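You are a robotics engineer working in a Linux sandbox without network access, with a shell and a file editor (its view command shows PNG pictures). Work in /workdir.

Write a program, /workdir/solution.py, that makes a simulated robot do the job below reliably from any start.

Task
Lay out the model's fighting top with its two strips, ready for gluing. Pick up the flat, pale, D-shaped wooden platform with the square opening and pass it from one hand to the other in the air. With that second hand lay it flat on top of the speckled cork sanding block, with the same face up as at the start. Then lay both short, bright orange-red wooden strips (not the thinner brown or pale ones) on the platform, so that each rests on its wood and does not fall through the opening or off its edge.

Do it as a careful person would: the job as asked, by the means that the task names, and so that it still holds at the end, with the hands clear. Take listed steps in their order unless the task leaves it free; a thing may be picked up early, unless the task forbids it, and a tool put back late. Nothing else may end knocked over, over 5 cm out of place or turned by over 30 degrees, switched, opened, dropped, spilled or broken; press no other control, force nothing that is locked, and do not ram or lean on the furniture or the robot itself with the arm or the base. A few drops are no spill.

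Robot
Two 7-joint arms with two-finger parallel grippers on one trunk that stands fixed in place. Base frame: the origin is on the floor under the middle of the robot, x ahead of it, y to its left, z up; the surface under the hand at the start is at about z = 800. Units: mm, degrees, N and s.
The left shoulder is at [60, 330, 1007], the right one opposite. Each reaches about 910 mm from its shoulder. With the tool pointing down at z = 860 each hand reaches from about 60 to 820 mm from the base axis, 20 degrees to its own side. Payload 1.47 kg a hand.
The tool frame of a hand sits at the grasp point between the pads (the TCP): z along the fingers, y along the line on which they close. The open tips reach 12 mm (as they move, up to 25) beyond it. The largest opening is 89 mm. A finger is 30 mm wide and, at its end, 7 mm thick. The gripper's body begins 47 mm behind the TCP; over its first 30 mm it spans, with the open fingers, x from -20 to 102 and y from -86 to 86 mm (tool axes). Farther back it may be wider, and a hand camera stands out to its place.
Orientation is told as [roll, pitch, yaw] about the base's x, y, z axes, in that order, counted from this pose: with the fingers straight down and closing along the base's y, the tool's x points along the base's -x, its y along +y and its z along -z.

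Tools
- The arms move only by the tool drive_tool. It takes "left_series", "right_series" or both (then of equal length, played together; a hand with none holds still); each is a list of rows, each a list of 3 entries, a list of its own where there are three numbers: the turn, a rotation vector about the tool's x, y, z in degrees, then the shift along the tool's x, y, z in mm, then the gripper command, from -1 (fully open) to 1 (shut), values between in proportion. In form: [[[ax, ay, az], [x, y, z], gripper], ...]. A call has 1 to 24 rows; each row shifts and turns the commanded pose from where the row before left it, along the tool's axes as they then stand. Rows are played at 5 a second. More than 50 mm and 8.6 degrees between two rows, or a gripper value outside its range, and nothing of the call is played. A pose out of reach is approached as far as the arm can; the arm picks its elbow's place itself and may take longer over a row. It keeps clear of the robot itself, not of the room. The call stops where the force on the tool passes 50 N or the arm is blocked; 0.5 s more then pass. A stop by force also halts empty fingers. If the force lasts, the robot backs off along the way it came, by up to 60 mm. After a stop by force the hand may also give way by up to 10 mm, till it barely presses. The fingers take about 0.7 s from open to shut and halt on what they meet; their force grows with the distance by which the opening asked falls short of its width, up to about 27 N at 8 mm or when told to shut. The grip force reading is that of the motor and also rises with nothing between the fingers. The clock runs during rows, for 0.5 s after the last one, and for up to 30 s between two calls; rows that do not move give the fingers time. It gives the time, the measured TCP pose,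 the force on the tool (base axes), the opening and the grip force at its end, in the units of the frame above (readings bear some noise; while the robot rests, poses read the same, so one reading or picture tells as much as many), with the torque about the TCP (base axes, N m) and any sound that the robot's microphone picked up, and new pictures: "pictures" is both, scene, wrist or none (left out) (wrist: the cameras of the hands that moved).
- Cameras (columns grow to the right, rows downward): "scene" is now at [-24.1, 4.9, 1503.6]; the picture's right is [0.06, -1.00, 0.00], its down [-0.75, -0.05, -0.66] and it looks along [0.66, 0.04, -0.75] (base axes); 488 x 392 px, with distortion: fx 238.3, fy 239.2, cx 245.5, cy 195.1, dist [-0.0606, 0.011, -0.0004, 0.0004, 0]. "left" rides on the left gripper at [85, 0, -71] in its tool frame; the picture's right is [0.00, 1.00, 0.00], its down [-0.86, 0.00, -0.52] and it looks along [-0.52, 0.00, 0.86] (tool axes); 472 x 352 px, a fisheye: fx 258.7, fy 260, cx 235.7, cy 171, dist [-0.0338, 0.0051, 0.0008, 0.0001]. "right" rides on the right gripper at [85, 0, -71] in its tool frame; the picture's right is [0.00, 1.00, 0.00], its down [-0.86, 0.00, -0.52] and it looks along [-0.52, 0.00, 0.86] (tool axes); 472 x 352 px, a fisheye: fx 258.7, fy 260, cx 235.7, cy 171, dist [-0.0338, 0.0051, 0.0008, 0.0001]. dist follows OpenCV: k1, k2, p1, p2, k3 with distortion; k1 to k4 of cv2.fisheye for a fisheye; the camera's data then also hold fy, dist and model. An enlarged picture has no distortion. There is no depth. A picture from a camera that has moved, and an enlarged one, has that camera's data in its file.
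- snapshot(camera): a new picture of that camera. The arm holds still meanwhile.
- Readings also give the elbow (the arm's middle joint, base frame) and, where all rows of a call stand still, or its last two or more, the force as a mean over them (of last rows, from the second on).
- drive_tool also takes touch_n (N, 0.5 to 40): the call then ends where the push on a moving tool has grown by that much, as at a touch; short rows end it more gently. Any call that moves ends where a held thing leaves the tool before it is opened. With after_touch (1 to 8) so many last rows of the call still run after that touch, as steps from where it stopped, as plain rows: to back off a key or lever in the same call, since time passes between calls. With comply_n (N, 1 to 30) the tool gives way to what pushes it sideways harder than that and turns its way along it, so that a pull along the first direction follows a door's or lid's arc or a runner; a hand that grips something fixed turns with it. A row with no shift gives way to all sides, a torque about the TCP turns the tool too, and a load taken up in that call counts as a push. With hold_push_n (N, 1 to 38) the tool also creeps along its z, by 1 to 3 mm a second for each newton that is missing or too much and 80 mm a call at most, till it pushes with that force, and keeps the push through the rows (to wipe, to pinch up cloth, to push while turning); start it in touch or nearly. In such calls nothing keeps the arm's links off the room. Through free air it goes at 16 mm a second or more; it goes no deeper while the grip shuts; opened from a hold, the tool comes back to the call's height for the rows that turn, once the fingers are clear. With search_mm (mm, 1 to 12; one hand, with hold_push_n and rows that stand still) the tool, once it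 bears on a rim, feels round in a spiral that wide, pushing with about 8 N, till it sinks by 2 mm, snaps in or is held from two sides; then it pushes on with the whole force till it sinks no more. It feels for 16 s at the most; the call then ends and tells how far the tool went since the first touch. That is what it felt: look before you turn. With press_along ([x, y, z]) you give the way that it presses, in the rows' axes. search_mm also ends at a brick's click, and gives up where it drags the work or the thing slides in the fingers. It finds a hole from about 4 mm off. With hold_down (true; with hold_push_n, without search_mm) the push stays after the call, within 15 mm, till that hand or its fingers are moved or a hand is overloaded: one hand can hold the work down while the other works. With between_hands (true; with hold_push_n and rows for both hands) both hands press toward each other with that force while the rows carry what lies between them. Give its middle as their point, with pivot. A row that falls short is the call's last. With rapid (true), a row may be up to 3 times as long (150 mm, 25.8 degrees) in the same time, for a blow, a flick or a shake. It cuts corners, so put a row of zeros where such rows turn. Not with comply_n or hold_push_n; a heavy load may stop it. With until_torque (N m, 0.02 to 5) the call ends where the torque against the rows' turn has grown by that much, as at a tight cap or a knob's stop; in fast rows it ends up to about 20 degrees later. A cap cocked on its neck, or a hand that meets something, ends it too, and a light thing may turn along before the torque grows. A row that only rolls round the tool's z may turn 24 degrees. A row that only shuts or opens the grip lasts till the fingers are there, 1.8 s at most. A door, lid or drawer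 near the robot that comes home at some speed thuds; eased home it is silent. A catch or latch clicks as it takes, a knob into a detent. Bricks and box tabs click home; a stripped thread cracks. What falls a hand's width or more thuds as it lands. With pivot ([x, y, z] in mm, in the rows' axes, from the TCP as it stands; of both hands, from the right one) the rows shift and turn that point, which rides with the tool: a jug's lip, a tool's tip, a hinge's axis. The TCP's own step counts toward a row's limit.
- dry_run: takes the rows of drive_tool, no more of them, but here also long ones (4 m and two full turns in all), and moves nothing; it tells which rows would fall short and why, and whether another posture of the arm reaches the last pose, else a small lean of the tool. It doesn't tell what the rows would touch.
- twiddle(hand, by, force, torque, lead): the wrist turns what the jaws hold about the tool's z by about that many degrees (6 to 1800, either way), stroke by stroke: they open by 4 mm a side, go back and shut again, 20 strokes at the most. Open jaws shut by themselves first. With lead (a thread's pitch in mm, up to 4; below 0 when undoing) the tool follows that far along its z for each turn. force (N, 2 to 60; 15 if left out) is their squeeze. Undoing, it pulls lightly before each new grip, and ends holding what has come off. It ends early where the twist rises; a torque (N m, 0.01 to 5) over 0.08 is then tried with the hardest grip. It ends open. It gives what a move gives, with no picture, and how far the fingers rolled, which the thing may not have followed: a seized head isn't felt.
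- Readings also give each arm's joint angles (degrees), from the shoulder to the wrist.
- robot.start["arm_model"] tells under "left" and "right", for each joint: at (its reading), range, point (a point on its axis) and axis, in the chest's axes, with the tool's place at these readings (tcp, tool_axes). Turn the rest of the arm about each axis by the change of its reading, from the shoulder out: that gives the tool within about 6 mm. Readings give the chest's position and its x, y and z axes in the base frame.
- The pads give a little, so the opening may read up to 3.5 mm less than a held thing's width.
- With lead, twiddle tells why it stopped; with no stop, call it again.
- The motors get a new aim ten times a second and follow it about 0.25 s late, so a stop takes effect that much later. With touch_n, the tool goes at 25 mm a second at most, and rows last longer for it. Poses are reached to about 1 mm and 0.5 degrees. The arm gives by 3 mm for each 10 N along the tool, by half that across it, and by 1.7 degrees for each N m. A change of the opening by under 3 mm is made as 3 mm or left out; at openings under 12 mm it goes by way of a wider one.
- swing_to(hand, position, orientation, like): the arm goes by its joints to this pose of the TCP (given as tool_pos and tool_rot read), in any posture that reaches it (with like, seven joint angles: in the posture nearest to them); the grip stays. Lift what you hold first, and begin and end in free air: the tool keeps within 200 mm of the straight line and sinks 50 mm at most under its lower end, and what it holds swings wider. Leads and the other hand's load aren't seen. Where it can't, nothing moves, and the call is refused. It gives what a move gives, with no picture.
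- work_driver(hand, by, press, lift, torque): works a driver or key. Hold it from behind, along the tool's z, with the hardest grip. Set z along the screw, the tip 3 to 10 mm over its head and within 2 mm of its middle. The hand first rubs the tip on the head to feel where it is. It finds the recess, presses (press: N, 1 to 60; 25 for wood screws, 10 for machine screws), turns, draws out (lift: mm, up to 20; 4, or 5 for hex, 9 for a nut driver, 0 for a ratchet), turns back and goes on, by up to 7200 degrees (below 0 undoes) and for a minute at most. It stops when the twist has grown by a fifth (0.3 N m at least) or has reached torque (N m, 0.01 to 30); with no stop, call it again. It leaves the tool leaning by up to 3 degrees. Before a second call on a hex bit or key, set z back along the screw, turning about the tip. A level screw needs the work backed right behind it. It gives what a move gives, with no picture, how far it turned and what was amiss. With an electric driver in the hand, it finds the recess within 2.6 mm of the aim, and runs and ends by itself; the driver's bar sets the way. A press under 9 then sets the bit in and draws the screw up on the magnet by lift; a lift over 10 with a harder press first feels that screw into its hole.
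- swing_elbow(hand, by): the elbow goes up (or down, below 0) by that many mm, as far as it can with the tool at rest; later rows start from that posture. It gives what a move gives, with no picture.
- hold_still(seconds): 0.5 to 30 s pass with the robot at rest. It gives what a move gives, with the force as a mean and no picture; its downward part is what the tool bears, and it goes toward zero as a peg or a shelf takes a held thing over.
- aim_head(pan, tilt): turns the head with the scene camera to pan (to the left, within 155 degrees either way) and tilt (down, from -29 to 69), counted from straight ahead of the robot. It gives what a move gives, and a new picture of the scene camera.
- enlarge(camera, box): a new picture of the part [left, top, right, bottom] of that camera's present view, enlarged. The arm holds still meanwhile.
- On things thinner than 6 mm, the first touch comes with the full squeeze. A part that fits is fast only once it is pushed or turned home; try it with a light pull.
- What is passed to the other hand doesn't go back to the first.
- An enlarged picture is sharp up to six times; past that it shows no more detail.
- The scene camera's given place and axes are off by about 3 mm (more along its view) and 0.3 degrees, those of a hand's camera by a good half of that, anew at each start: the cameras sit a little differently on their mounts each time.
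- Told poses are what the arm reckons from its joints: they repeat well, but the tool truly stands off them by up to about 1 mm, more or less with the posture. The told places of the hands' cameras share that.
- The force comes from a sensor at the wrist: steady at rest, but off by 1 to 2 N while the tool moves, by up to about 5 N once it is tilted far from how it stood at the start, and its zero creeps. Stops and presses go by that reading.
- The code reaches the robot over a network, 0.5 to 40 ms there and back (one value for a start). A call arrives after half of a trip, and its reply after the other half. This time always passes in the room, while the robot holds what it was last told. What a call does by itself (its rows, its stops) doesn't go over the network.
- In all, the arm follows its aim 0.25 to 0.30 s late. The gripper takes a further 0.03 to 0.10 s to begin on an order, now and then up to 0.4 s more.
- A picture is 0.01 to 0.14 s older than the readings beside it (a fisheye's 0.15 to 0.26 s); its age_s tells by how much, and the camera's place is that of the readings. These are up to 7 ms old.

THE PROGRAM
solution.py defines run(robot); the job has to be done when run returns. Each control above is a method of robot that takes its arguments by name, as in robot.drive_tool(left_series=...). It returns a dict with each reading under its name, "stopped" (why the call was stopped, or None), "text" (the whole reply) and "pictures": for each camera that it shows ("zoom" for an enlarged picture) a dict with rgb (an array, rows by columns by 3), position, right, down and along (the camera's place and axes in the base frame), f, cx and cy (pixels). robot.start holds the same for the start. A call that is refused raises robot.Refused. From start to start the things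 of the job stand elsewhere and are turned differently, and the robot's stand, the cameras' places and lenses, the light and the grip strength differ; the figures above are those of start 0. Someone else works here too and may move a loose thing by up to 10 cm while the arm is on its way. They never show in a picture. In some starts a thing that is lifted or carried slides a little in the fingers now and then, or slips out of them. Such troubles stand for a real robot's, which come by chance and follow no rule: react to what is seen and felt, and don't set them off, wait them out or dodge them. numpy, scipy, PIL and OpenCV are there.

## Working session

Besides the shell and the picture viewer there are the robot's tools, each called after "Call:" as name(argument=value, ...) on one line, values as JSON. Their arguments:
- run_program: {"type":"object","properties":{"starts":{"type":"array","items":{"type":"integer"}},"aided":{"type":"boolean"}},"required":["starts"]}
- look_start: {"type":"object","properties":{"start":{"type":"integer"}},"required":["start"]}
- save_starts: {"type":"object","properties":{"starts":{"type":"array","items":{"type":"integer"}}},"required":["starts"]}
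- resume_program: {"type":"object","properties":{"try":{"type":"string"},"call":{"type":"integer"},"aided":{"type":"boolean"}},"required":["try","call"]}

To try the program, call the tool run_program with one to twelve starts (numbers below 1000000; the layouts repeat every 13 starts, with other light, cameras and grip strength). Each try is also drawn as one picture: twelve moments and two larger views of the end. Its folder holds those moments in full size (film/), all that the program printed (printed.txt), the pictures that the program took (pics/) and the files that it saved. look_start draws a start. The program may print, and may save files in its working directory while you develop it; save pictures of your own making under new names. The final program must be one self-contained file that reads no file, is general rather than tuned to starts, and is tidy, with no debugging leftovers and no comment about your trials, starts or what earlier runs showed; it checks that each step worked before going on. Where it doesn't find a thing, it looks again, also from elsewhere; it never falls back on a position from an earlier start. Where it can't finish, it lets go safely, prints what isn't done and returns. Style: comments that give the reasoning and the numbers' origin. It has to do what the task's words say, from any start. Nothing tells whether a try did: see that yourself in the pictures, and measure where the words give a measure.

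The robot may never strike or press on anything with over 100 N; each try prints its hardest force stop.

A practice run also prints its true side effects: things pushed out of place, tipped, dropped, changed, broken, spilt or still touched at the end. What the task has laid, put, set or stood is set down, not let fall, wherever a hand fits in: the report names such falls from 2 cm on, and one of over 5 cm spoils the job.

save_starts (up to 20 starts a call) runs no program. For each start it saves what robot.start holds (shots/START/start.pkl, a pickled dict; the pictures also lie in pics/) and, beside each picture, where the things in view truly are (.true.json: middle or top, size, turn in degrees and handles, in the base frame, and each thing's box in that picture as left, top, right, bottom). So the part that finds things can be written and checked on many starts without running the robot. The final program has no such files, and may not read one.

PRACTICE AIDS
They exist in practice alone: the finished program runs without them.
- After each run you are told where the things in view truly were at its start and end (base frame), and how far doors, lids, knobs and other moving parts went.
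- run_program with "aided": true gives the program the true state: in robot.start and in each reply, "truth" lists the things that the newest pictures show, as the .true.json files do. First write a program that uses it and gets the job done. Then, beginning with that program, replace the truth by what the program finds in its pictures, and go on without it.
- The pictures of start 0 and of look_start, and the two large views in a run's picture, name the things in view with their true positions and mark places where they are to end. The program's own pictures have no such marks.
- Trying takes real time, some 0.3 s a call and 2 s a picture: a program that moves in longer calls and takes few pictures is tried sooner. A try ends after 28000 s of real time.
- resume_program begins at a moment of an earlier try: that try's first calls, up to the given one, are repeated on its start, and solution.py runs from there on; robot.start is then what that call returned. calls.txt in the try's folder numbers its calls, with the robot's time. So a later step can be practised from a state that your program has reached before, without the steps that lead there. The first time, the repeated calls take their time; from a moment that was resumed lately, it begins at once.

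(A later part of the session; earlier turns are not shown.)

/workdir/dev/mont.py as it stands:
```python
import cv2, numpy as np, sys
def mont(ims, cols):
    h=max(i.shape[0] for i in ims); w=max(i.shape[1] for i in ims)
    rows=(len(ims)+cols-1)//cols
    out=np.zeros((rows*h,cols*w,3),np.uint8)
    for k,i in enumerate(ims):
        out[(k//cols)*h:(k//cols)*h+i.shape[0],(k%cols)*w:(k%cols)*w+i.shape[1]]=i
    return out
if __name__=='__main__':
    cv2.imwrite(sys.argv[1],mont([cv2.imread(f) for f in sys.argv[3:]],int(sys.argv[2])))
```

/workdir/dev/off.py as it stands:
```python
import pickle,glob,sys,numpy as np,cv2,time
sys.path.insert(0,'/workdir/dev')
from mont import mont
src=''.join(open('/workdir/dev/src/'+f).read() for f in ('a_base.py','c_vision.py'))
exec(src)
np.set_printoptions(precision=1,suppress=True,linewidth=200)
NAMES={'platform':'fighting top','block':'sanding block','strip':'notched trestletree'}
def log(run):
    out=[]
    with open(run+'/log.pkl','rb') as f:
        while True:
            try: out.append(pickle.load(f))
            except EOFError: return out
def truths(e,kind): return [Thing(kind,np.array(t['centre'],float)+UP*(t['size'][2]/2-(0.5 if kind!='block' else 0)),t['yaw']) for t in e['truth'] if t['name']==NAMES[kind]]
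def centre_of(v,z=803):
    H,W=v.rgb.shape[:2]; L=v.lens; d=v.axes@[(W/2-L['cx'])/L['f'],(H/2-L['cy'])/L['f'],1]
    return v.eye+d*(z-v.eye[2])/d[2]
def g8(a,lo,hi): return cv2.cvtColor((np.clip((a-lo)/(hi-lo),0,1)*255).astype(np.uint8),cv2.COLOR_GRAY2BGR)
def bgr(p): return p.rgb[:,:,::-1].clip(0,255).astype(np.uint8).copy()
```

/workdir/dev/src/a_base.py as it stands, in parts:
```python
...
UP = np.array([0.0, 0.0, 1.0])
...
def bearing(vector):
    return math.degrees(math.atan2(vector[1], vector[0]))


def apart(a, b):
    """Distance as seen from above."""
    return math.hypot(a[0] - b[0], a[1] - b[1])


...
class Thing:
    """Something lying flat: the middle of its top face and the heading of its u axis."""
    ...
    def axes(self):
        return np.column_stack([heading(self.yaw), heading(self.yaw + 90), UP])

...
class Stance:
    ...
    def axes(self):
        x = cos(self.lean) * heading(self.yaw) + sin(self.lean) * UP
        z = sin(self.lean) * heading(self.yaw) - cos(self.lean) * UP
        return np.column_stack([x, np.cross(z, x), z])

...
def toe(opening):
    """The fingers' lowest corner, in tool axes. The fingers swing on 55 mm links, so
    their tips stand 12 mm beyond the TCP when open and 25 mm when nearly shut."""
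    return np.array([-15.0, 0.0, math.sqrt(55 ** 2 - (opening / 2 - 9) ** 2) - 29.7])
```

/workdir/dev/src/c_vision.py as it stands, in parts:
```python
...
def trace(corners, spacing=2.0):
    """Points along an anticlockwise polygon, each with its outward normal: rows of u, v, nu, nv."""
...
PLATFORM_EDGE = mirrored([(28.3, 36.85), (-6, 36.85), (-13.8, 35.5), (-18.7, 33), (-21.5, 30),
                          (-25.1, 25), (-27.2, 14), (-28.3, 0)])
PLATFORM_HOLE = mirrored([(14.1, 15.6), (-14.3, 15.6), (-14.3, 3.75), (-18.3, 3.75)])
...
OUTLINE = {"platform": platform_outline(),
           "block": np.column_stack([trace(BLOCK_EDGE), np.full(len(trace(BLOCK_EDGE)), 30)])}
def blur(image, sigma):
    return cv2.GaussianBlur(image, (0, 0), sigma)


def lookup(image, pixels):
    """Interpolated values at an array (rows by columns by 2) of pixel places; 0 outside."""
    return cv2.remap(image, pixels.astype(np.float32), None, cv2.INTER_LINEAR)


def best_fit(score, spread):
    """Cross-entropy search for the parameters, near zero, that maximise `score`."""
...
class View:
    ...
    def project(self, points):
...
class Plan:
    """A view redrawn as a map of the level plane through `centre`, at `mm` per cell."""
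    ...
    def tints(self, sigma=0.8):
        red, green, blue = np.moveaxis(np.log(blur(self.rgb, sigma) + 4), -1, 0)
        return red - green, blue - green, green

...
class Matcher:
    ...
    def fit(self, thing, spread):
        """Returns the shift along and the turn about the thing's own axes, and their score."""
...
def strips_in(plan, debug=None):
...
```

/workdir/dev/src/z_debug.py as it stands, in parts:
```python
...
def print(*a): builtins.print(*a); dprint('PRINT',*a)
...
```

View /tmp/m.png

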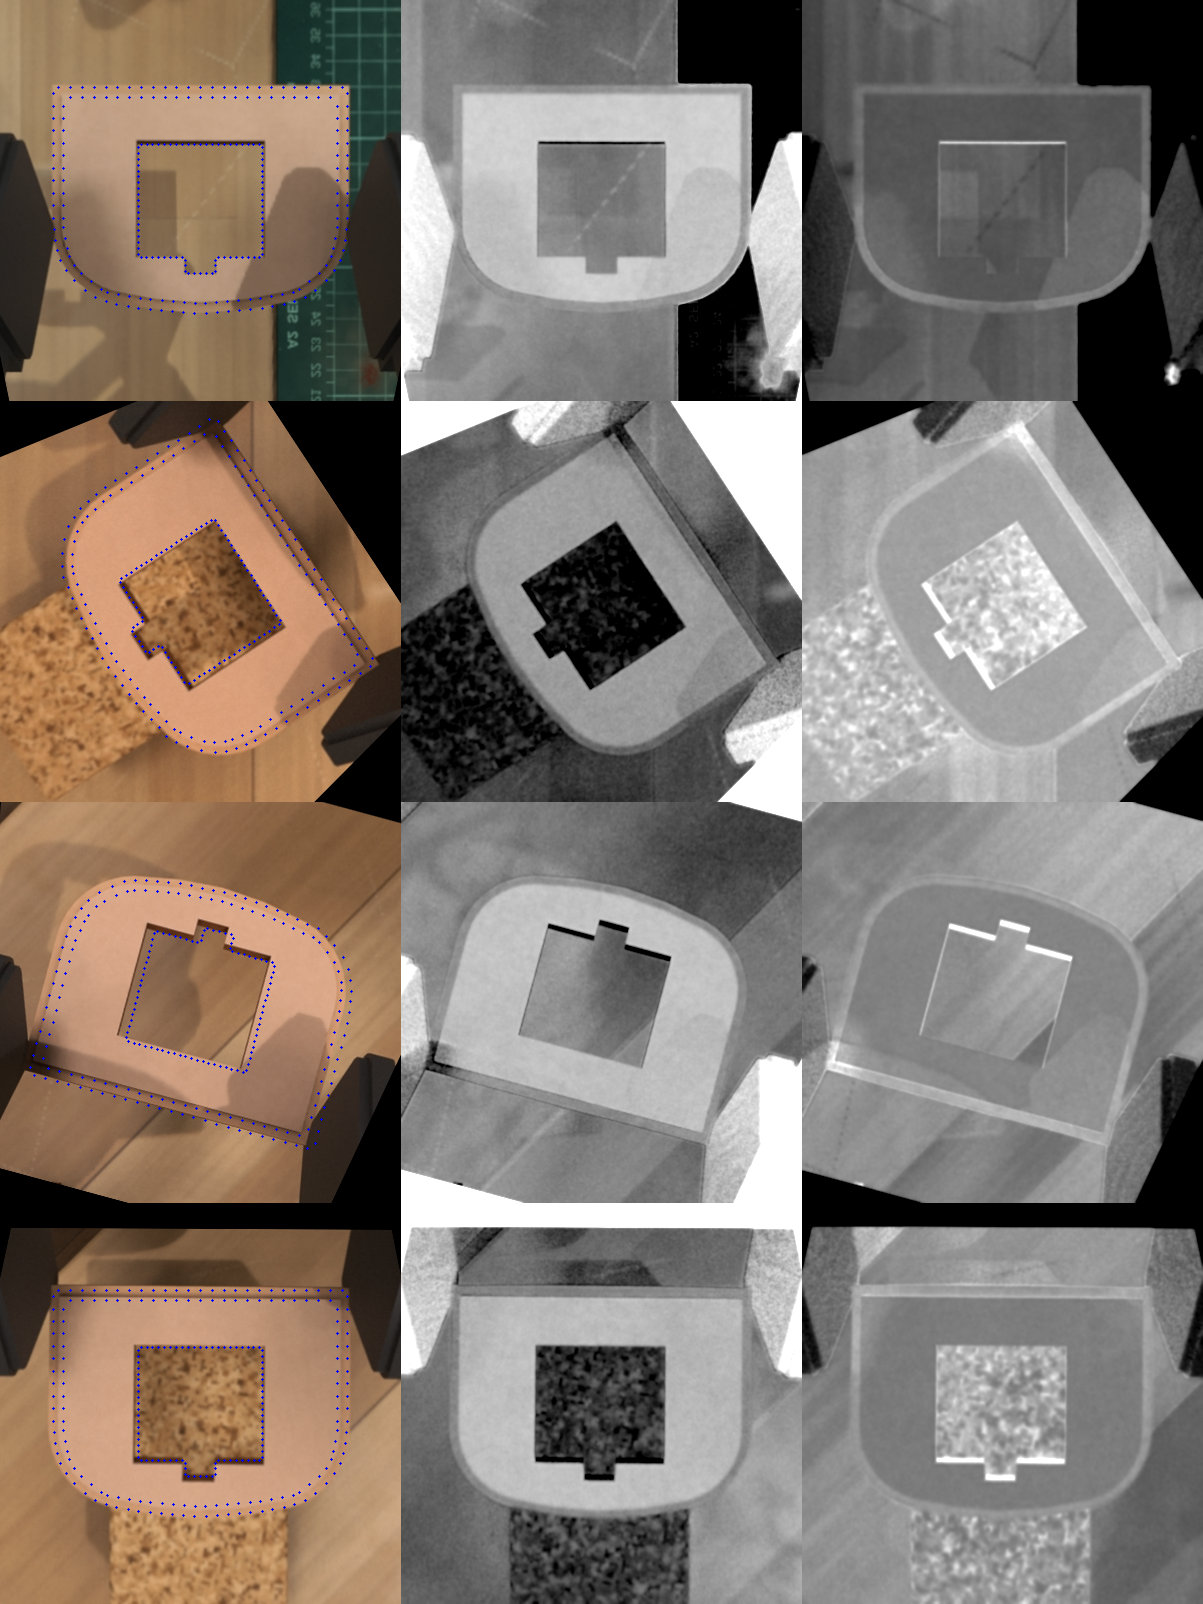

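```bash
cd /workdir; cat > /tmp/t4.py <<'E'
from off import *
import off
def camera_shift(view,point,axes,opening,half=15.0):
    tip=toe(opening)[2]
    edge=trace([(-half,tip-16),(half,tip-16),(half,tip),(-half,tip)],1)
    edge=edge[(edge[:,2]<-.5)|(edge[:,3]>.5)]
    light=blur(np.log(view.rgb.mean(axis=2)+10),1)
    def ring(out):
        x,z=(edge[:,:2]+out*edge[:,2:]).T
        return np.vstack([point+np.column_stack([x,0*x+y,z])@axes.T for y in (-opening/2,opening/2)])
    def score(sh):
        a,b=(lookup(light,view.project(ring(o)-(sh@axes.T)[:,None])) for o in (0.7,-0.7))
        return np.tanh(3*(a-b)).mean(axis=1)
    return best_fit(score,[2,2,2])+(ring(0),)
def outl(rim,h,outer):
    edge=trace(PLATFORM_EDGE,1.5)
    deck=edge-rim*np.column_stack([edge[:,2:],0*edge[:,2:]])
    deck=deck[(deck[:,0]<28.4-rim)&(abs(deck[:,1])<36.95-rim)]
    hole=trace(PLATFORM_HOLE,1.5)*[1,1,-1,-1]
    return np.vstack([np.column_stack([p,np.full(len(p),w)]) for p,w in ((deck,-h),(hole,0))])
if __name__=='__main__':
  OUTLINE['platform']=outl(2.0,1.0,0)
  ims=[]
  for run in sorted(glob.glob('runs/014*')):
    SH={}
    for e in log(run):
        cam=e['args']['camera']
        if cam=='scene': continue
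        v=View(e['pic']); tcp=np.array(e['now'][cam+'_tool_pos']); w=e['now'][cam+'_width']
        R=Rotation.from_euler('xyz',e['now'][cam+'_tool_rot'],degrees=True).as_matrix()@np.diag([-1,1,-1]); az=bearing(R[:,1])+90
        if e['name']=='snapshot' and w>87:
            sh,s,ring=camera_shift(v,tcp,R,w); print('    cal',cam,w,sh,round(s,2))
            if cam not in SH:
                SH[cam]=sh; im=cv2.resize(bgr(v),None,fx=2,fy=2)
                for c in v.project(ring-R@sh): cv2.circle(im,tuple(int(round(2*x+.5)) for x in c),1,(0,0,255),-1)
                ims.append(im[300:,100:-100])
        if e['name']=='enlarge':
            v=View(e['pic'],R@SH[cam])
            H=Thing('',np.zeros(3),az).axes
            line=f"{run[9:]} {e['n']} {e['tag']} {cam} w{w:.0f} "
            for T in truths(e,'platform'):
                if apart(T.point,tcp)>90: continue
                p=Plan(v,T.point,70,0.5); m=Matcher('platform',p)
                held=70<w<78
                ch,s,sh=m.fit(T,[3,3,3,0,4,0] if held else [3,3,0,0,0,3])
                line+=f"| P z{T.point[2]:.0f} d{H.T@T.axes@ch[:3]} r{ch[3:]} s{s:.2f} {sh:.2f}"
                if not held:
                    ch,s,sh=m.fit(T,[3,3,3,0,0,3]); line+=f"  free z d{H.T@T.axes@ch[:3]} s{s:.2f}"
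            for T in truths(e,'strip'):
                if apart(T.point,tcp)>60: continue
                d=[];S=strips_in(Plan(v,T.point-UP*1.5,45,0.3),d)
                for x in d[:2]:
                    if apart(x[0],T.point)<10: line+=f"| S z{T.point[2]:.0f} d{H.T@(x[0]-T.point)} {x[1]:.1f} {x[2]:.1f} r{x[3]:.2f}"
            print(line)
  cv2.imwrite('/tmp/m.png',mont(ims,2))
E
PYTHONPATH=dev:$PYTHONPATH python3 /tmp/t4.py
```

```text
    cal left 88.8 [-2.5  1.6  1.9] 0.62
    cal right 88.8 [-1.5 -2.2  2.7] 0.66
    cal left 88.8 [-1.7  0.1  2.5] 0.43
start1 15 pick left w89 | P z806 d[-0.5 -0.5  0. ] r[0.  0.  0.5] s0.64 1.00  free z d[ 0.7 -2.  -5.2] s0.85
start1 28 pass_platform left w74 | P z875 d[ 0.9 -1.6 -3.5] r[0.  1.1 0. ] s0.80 1.00
start1 42 lay_platform right w74 | P z877 d[ 2.   1.1 -3.3] r[0. 0. 0.] s0.85 1.00
start1 44 lay_platform right w74 | P z877 d[ 2.   1.  -3.4] r[ 0.  -0.1  0. ] s0.85 1.00
    cal right 88.8 [-1.7 -0.3  2.5] 0.8
start1 53 lay_platform right w89 | P z833 d[1.5 1.6 0. ] r[0.  0.  0.1] s0.75 1.00  free z d[ 2.2  2.1 -4.3] s0.83
    cal left 88.4 [-2.7  1.3  2.2] 0.82
start1 59 pick left w88 | S z803 d[ 0.6 -0.5 -1.5] 52.9 4.7 r0.68
start1 68 lay_strip left w5 | S z858 d[ 1.   0.  -1.5] 53.5 4.7 r0.72
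start1 72 lay_strip left w5 | P z833 d[-1.2 -0.4  0. ] r[0.  0.  0.2] s0.78 1.00  free z d[-2.1 -1.5 -3.5] s0.86
    cal left 88.4 [ 0.8  2.7 -1.3] 0.54
start1 81 lay_strip left w88 | P z833 d[ 0.1 -0.2  0. ] r[0.  0.  0.4] s0.77 1.00  free z d[-1.6 -1.5 -3.6] s0.84| S z836 d[ 0.6 -1.  -1.5] 53.2 4.9 r0.70
    cal right 88.8 [-0.7 -0.4  2.8] 0.44
start1 87 pick right w89 | S z806 d[-0.8  1.5 -1.5] 53.0 5.5 r0.81
start1 96 lay_strip right w5 | S z860 d[ 0.8  1.4 -1.5] 53.0 4.7 r0.92
start1 100 lay_strip right w5 | P z833 d[ 0.6 -1.   0. ] r[ 0.   0.  -2.4] s0.56 1.00  free z d[ 1.2  0.1 -5.3] s0.63| S z879 d[ 4.4 -0.1 -1.5] 45.8 4.8 r0.99
    cal right 88.4 [-0.9 -1.8  3. ] 0.73
start1 109 lay_strip right w88 | P z833 d[-0.7  0.3  0. ] r[ 0.   0.  -0.4] s0.67 1.00  free z d[-0.1  0.8 -5.2] s0.78| S z836 d[-0.7  0.  -1.5] 54.0 5.6 r0.84| S z836 d[-0.1 -0.6 -1.5] 53.8 5.6 r0.84
    cal left 88.8 [-1.1 -1.4  1.8] 0.85
    cal right 88.8 [-1.3  0.2 -1.4] 0.72
    cal left 88.8 [-1.2 -1.8  2.1] 0.51
start12 15 pick left w89 | P z806 d[ 0.6 -0.5  0. ] r[ 0.   0.  -0.5] s0.62 1.00  free z d[ 1.8 -0.6 -4.8] s0.84
start12 29 pass_platform left w74 | P z876 d[ 2.2 -0.7 -2.1] r[ 0.  -0.1  0. ] s0.79 1.00
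start12 43 lay_platform right w74 | P z880 d[ 0.6 -1.8 -2.6] r[0.  0.4 0. ] s0.81 1.00
start12 45 lay_platform right w74 | P z880 d[ 0.7 -1.7 -2.4] r[0.  0.9 0. ] s0.81 1.00
    cal right 88.8 [-0.4 -1.  -0.4] 0.81
start12 56 lay_platform right w89 | P z833 d[-0.9 -2.   0. ] r[0. 0. 1.] s0.74 1.00  free z d[-0.3 -1.9 -4.6] s0.84
    cal right 88.8 [-3.6  0.8  2.9] 0.43
start12 60 pick right w89 | S z803 d[-1.  -1.1 -1.5] 53.4 5.3 r0.78
start12 69 lay_strip right w5 | S z858 d[-0.4 -1.1 -1.5] 53.0 4.9 r0.87
start12 73 lay_strip right w5 | P z833 d[-1.  -1.6  0. ] r[0.  0.  1.6] s0.52 1.00  free z d[-0.4 -2.5 -5.2] s0.61| S z880 d[ 2.  -1.3 -1.5] 49.3 4.9 r0.92
    cal right 88.8 [-0.  -1.  -0.7] 0.81
start12 82 lay_strip right w89 | P z833 d[-0.7 -0.8  0. ] r[0.  0.  0.8] s0.71 1.00  free z d[-1.1 -1.2 -4.4] s0.80| S z836 d[-0.4 -1.7 -1.5] 53.8 5.2 r0.79
    cal left 88.8 [-1.1 -1.4  2. ] 0.7
start12 88 pick left w89 | S z806 d[-0.2 -0.4 -1.5] 53.1 5.2 r0.77
start12 97 lay_strip left w5 | S z861 d[-1.1 -0.6 -1.5] 51.8 5.3 r0.82
start12 101 lay_strip left w5 | P z833 d[-1.4  0.4  0. ] r[ 0.   0.  -0.6] s0.71 1.00  free z d[-1.9  0.9 -3.9] s0.76| S z836 d[-0.1 -0.5 -1.5] 53.2 5.1 r0.75
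    cal left 88.8 [-0.4 -1.1  2.2] 0.83
start12 110 lay_strip left w89 | P z833 d[ 0.1 -0.   0. ] r[ 0.   0.  -0.3] s0.71 1.00  free z d[-1.2  0.2 -3.9] s0.79| S z836 d[ 0.   0.7 -1.5] 53.6 5.2 r0.77| S z836 d[ 0.4 -0.  -1.5] 53.5 5.1 r0.75
    cal left 88.8 [-1.1 -0.1  6.2] 0.68
    cal right 88.8 [-0.9 -0.1  2.2] 0.75
    cal left 88.8 [-1.2 -0.5  6.1] 0.48
start4 15 pick left w89 | P z806 d[ 1.5 -1.9  0. ] r[0.  0.  0.1] s0.57 1.00  free z d[ 2.2 -1.9 -5.3] s0.84
start4 28 pass_platform left w73 | P z874 d[ 2.4 -1.6 -2.5] r[0.  2.1 0. ] s0.79 1.00
start4 40 lay_platform right w74 | P z877 d[ 1.1 -0.3 -1.5] r[ 0.  -0.3  0. ] s0.86 1.00
start4 42 lay_platform right w74 | P z877 d[ 1.  -0.4 -1.5] r[ 0.  -0.3  0. ] s0.85 1.00
    cal right 88.8 [-1.   0.1  3.4] 0.86
start4 51 lay_platform right w89 | P z833 d[ 0.7 -0.4  0. ] r[0.  0.  0.4] s0.80 1.00  free z d[ 1.4 -0.4 -3.1] s0.85
    cal left 88.8 [-1.9  0.   6.3] 0.9
start4 57 pick left w89 | S z803 d[ 0.4 -0.7 -1.5] 53.1 5.1 r0.79
start4 66 lay_strip left w5 | S z857 d[-0.8 -0.4 -1.5] 53.2 5.7 r0.90
start4 70 lay_strip left w5 | P z833 d[-0.8 -0.7  0. ] r[0.  0.  0.2] s0.75 1.00  free z d[-1.9 -0.5 -4.1] s0.84
    cal left 88.8 [ 1.4 -1.3  2.9] 0.39
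start4 79 lay_strip left w89 | P z833 d[-1.4 -1.2  0. ] r[0. 0. 0.] s0.76 1.00  free z d[-3.1 -1.  -4.1] s0.84| S z836 d[ 0.3 -0.9 -1.5] 54.1 5.0 r0.77
    cal right 88.8 [-1.1 -0.   2.8] 0.58
start4 85 pick right w89 | S z806 d[ 0.1  0.4 -1.5] 53.4 5.2 r0.76
    cal left 88.8 [-1.1 -0.2  5.7] 0.68
    cal right 88.3 [-0.7  0.6  3.1] 0.6
start4 100 pick right w88 | S z806 d[ 0.5  0.8 -1.5] 54.2 5.1 r0.79
    cal right 88.3 [-1.1 -0.1  3. ] 0.58
start4 104 pick right w88 | S z806 d[ 0.4  0.2 -1.5] 54.1 5.1 r0.78
    cal left 88.8 [-1.1 -0.2  5.7] 0.68
    cal right 88.8 [-0.5  0.5  2.8] 0.6
start4 119 pick right w89 | S z806 d[ 0.5  0.4 -1.5] 54.1 5.0 r0.78
    cal right 88.8 [-0.7  0.2  2.1] 0.57
start4 123 pick right w89 | S z806 d[ 0.9  0.1 -1.5] 54.1 5.0 r0.78
start4 132 lay_strip right w5 | S z861 d[ 0.5  0.7 -1.5] 54.7 4.7 r0.91
start4 136 lay_strip right w5 | P z833 d[-0.3 -0.4  0. ] r[0.  0.  1.8] s0.56 1.00  free z d[ 0.3 -0.5 -3.7] s0.61| S z880 d[ 5.3  0.6 -1.5] 45.1 4.9 r0.92| S z836 d[ 0.2  0.4 -1.5] 54.7 5.3 r0.81
    cal right 88.8 [-0.9  0.1  2.5] 0.83
start4 145 lay_strip right w89 | P z833 d[ 0.1 -0.5  0. ] r[0.  0.  2.1] s0.70 1.00  free z d[ 0.4 -0.8 -4.1] s0.77| S z836 d[ 0.3  0.2 -1.5] 54.7 5.2 r0.83| S z836 d[-0.1 -0.  -1.5] 54.1 5.3 r0.82
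    cal left 88.9 [-1.4 -1.3  2.8] 0.86
    cal right 88.9 [-3.9  0.8  4.2] 0.73
    cal left 88.9 [-1.8 -1.5  1.9] 0.43
start9 15 pick left w89 | P z806 d[ 2.5 -0.9  0. ] r[0.  0.  0.3] s0.63 1.00  free z d[ 1.7 -0.9 -5.3] s0.86
start9 29 pass_platform left w74 | P z874 d[ 2.5 -1.1 -2.5] r[0.  1.4 0. ] s0.76 1.00
start9 41 lay_platform right w74 | P z876 d[ 1.  -0.6 -3.8] r[0.  0.9 0. ] s0.84 1.00
start9 43 lay_platform right w74 | P z876 d[ 1.  -0.6 -3.7] r[0.  0.8 0. ] s0.84 1.00
    cal right 88.9 [-3.  -0.1  4.9] 0.82
start9 54 lay_platform right w89 | P z833 d[ 0.2 -0.1  0. ] r[0.  0.  0.1] s0.74 1.00  free z d[ 1.2 -0.3 -4.7] s0.84
    cal left 88.9 [-2.9  0.2  2.6] 0.49
start9 60 pick left w89 | S z803 d[ 1.6  0.9 -1.5] 53.3 5.3 r0.78
start9 69 lay_strip left w5 | S z858 d[ 0.9  0.5 -1.5] 53.6 5.0 r0.89
start9 73 lay_strip left w5 | P z833 d[1.2 0.7 0. ] r[0.  0.  0.1] s0.58 1.00  free z d[ 1.4  1.3 -4. ] s0.66| S z880 d[ 4.9  0.6 -1.5] 45.9 4.8 r0.89
    cal left 88.9 [-1.2 -1.   2.8] 0.8
start9 82 lay_strip left w89 | P z833 d[0.5 0.1 0. ] r[ 0.   0.  -0.3] s0.69 1.00  free z d[ 1.2  0.7 -4.9] s0.80| S z836 d[ 0.9  0.8 -1.5] 54.0 5.2 r0.77
    cal left 88.9 [-1.3 -1.6  2.5] 0.75
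start9 86 pick left w89 | S z806 d[ 0.8  0.7 -1.5] 52.7 5.1 r0.73
start9 95 lay_strip left w5 | S z861 d[-0.7  0.4 -1.5] 52.5 4.9 r0.76
start9 99 lay_strip left w5 | P z833 d[ 0.2 -0.2  0. ] r[0.  0.  0.3] s0.60 1.00  free z d[ 0.5  0.1 -4.9] s0.69| S z881 d[ 7.5 -0.2 -1.5] 39.9 4.9 r0.89| S z836 d[ 0.8 -1.1 -1.5] 53.4 5.0 r0.73
    cal left 88.9 [-1.9 -1.2  2.2] 0.88
start9 108 lay_strip left w89 | P z833 d[ 0.4 -0.8  0. ] r[0.  0.  0.6] s0.68 1.00  free z d[-0.1 -0.2 -5.2] s0.79| S z836 d[ 1.8 -1.  -1.5] 53.1 5.0 r0.74| S z836 d[ 1.  -0.9 -1.5] 53.1 5.0 r0.73
```

View /tmp/m.png

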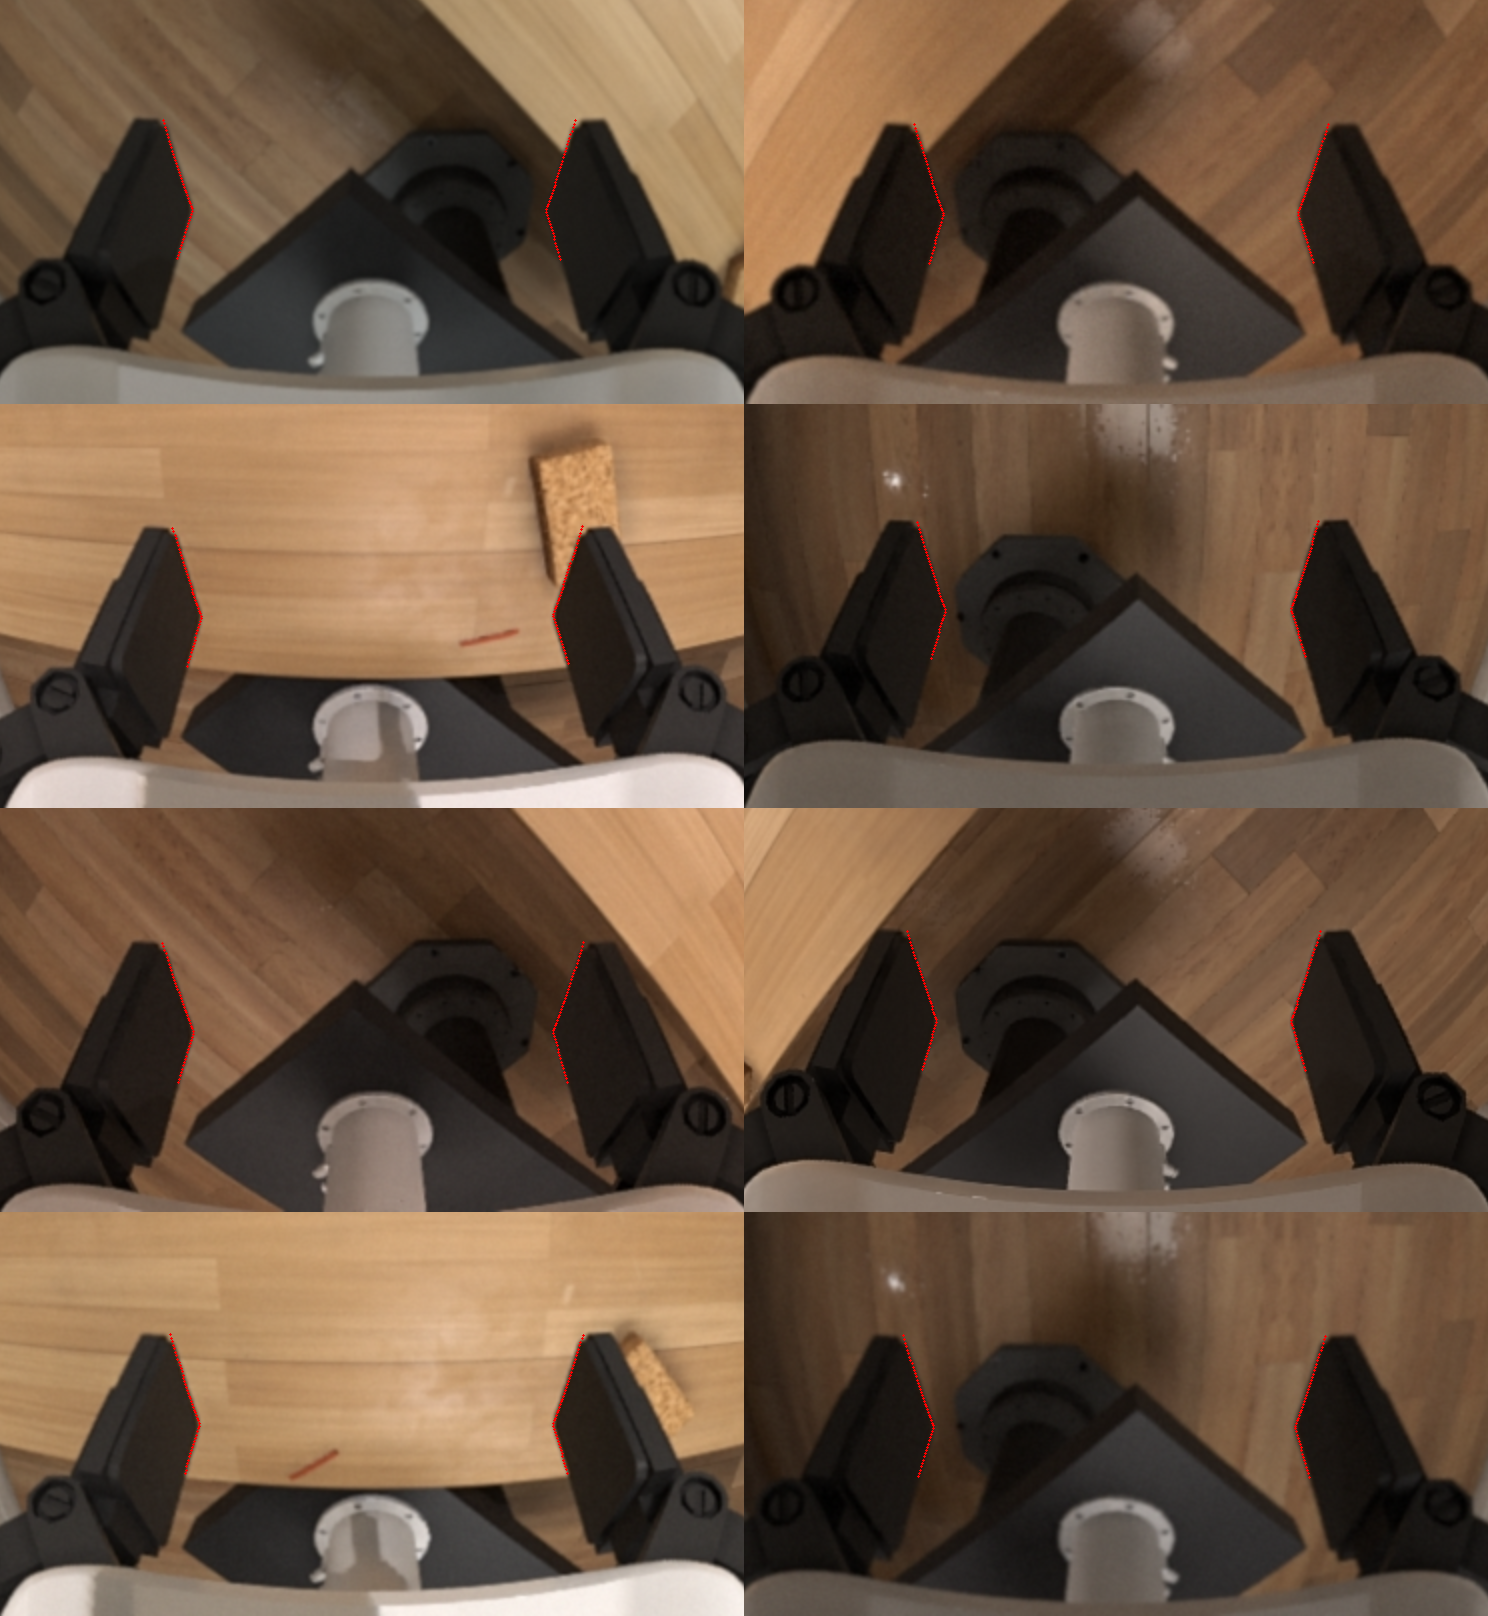

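```bash
cd /workdir; cat > /tmp/t5.py <<'E'
from off import *
ims=[]
for run in sorted(glob.glob('runs/014*')):
    e=log(run)[0]; v=View(e['pic']); print(e['name'],e['now']['head pan, tilt'])
    p=Plan(v,np.array([500,150,801.]),600,3)
    r,b,l=p.tints(1.0)
    F=np.dstack([r,b,l*0.35]); k=np.ones((5,5))
    rng=(cv2.dilate(F,k)-cv2.erode(F,k)).max(axis=2)
    ims+=[bgr(p),g8(rng,0,.25),g8(b,-.7,.1)]
cv2.imwrite('/tmp/m.png',mont(ims,3))
E
PYTHONPATH=dev:$PYTHONPATH python3 /tmp/t5.py
```

```text
snapshot [-1.7, 52.1]
snapshot [52.2, 42.7]
snapshot [2.5, 51.7]
snapshot [56.0, 51.8]
```

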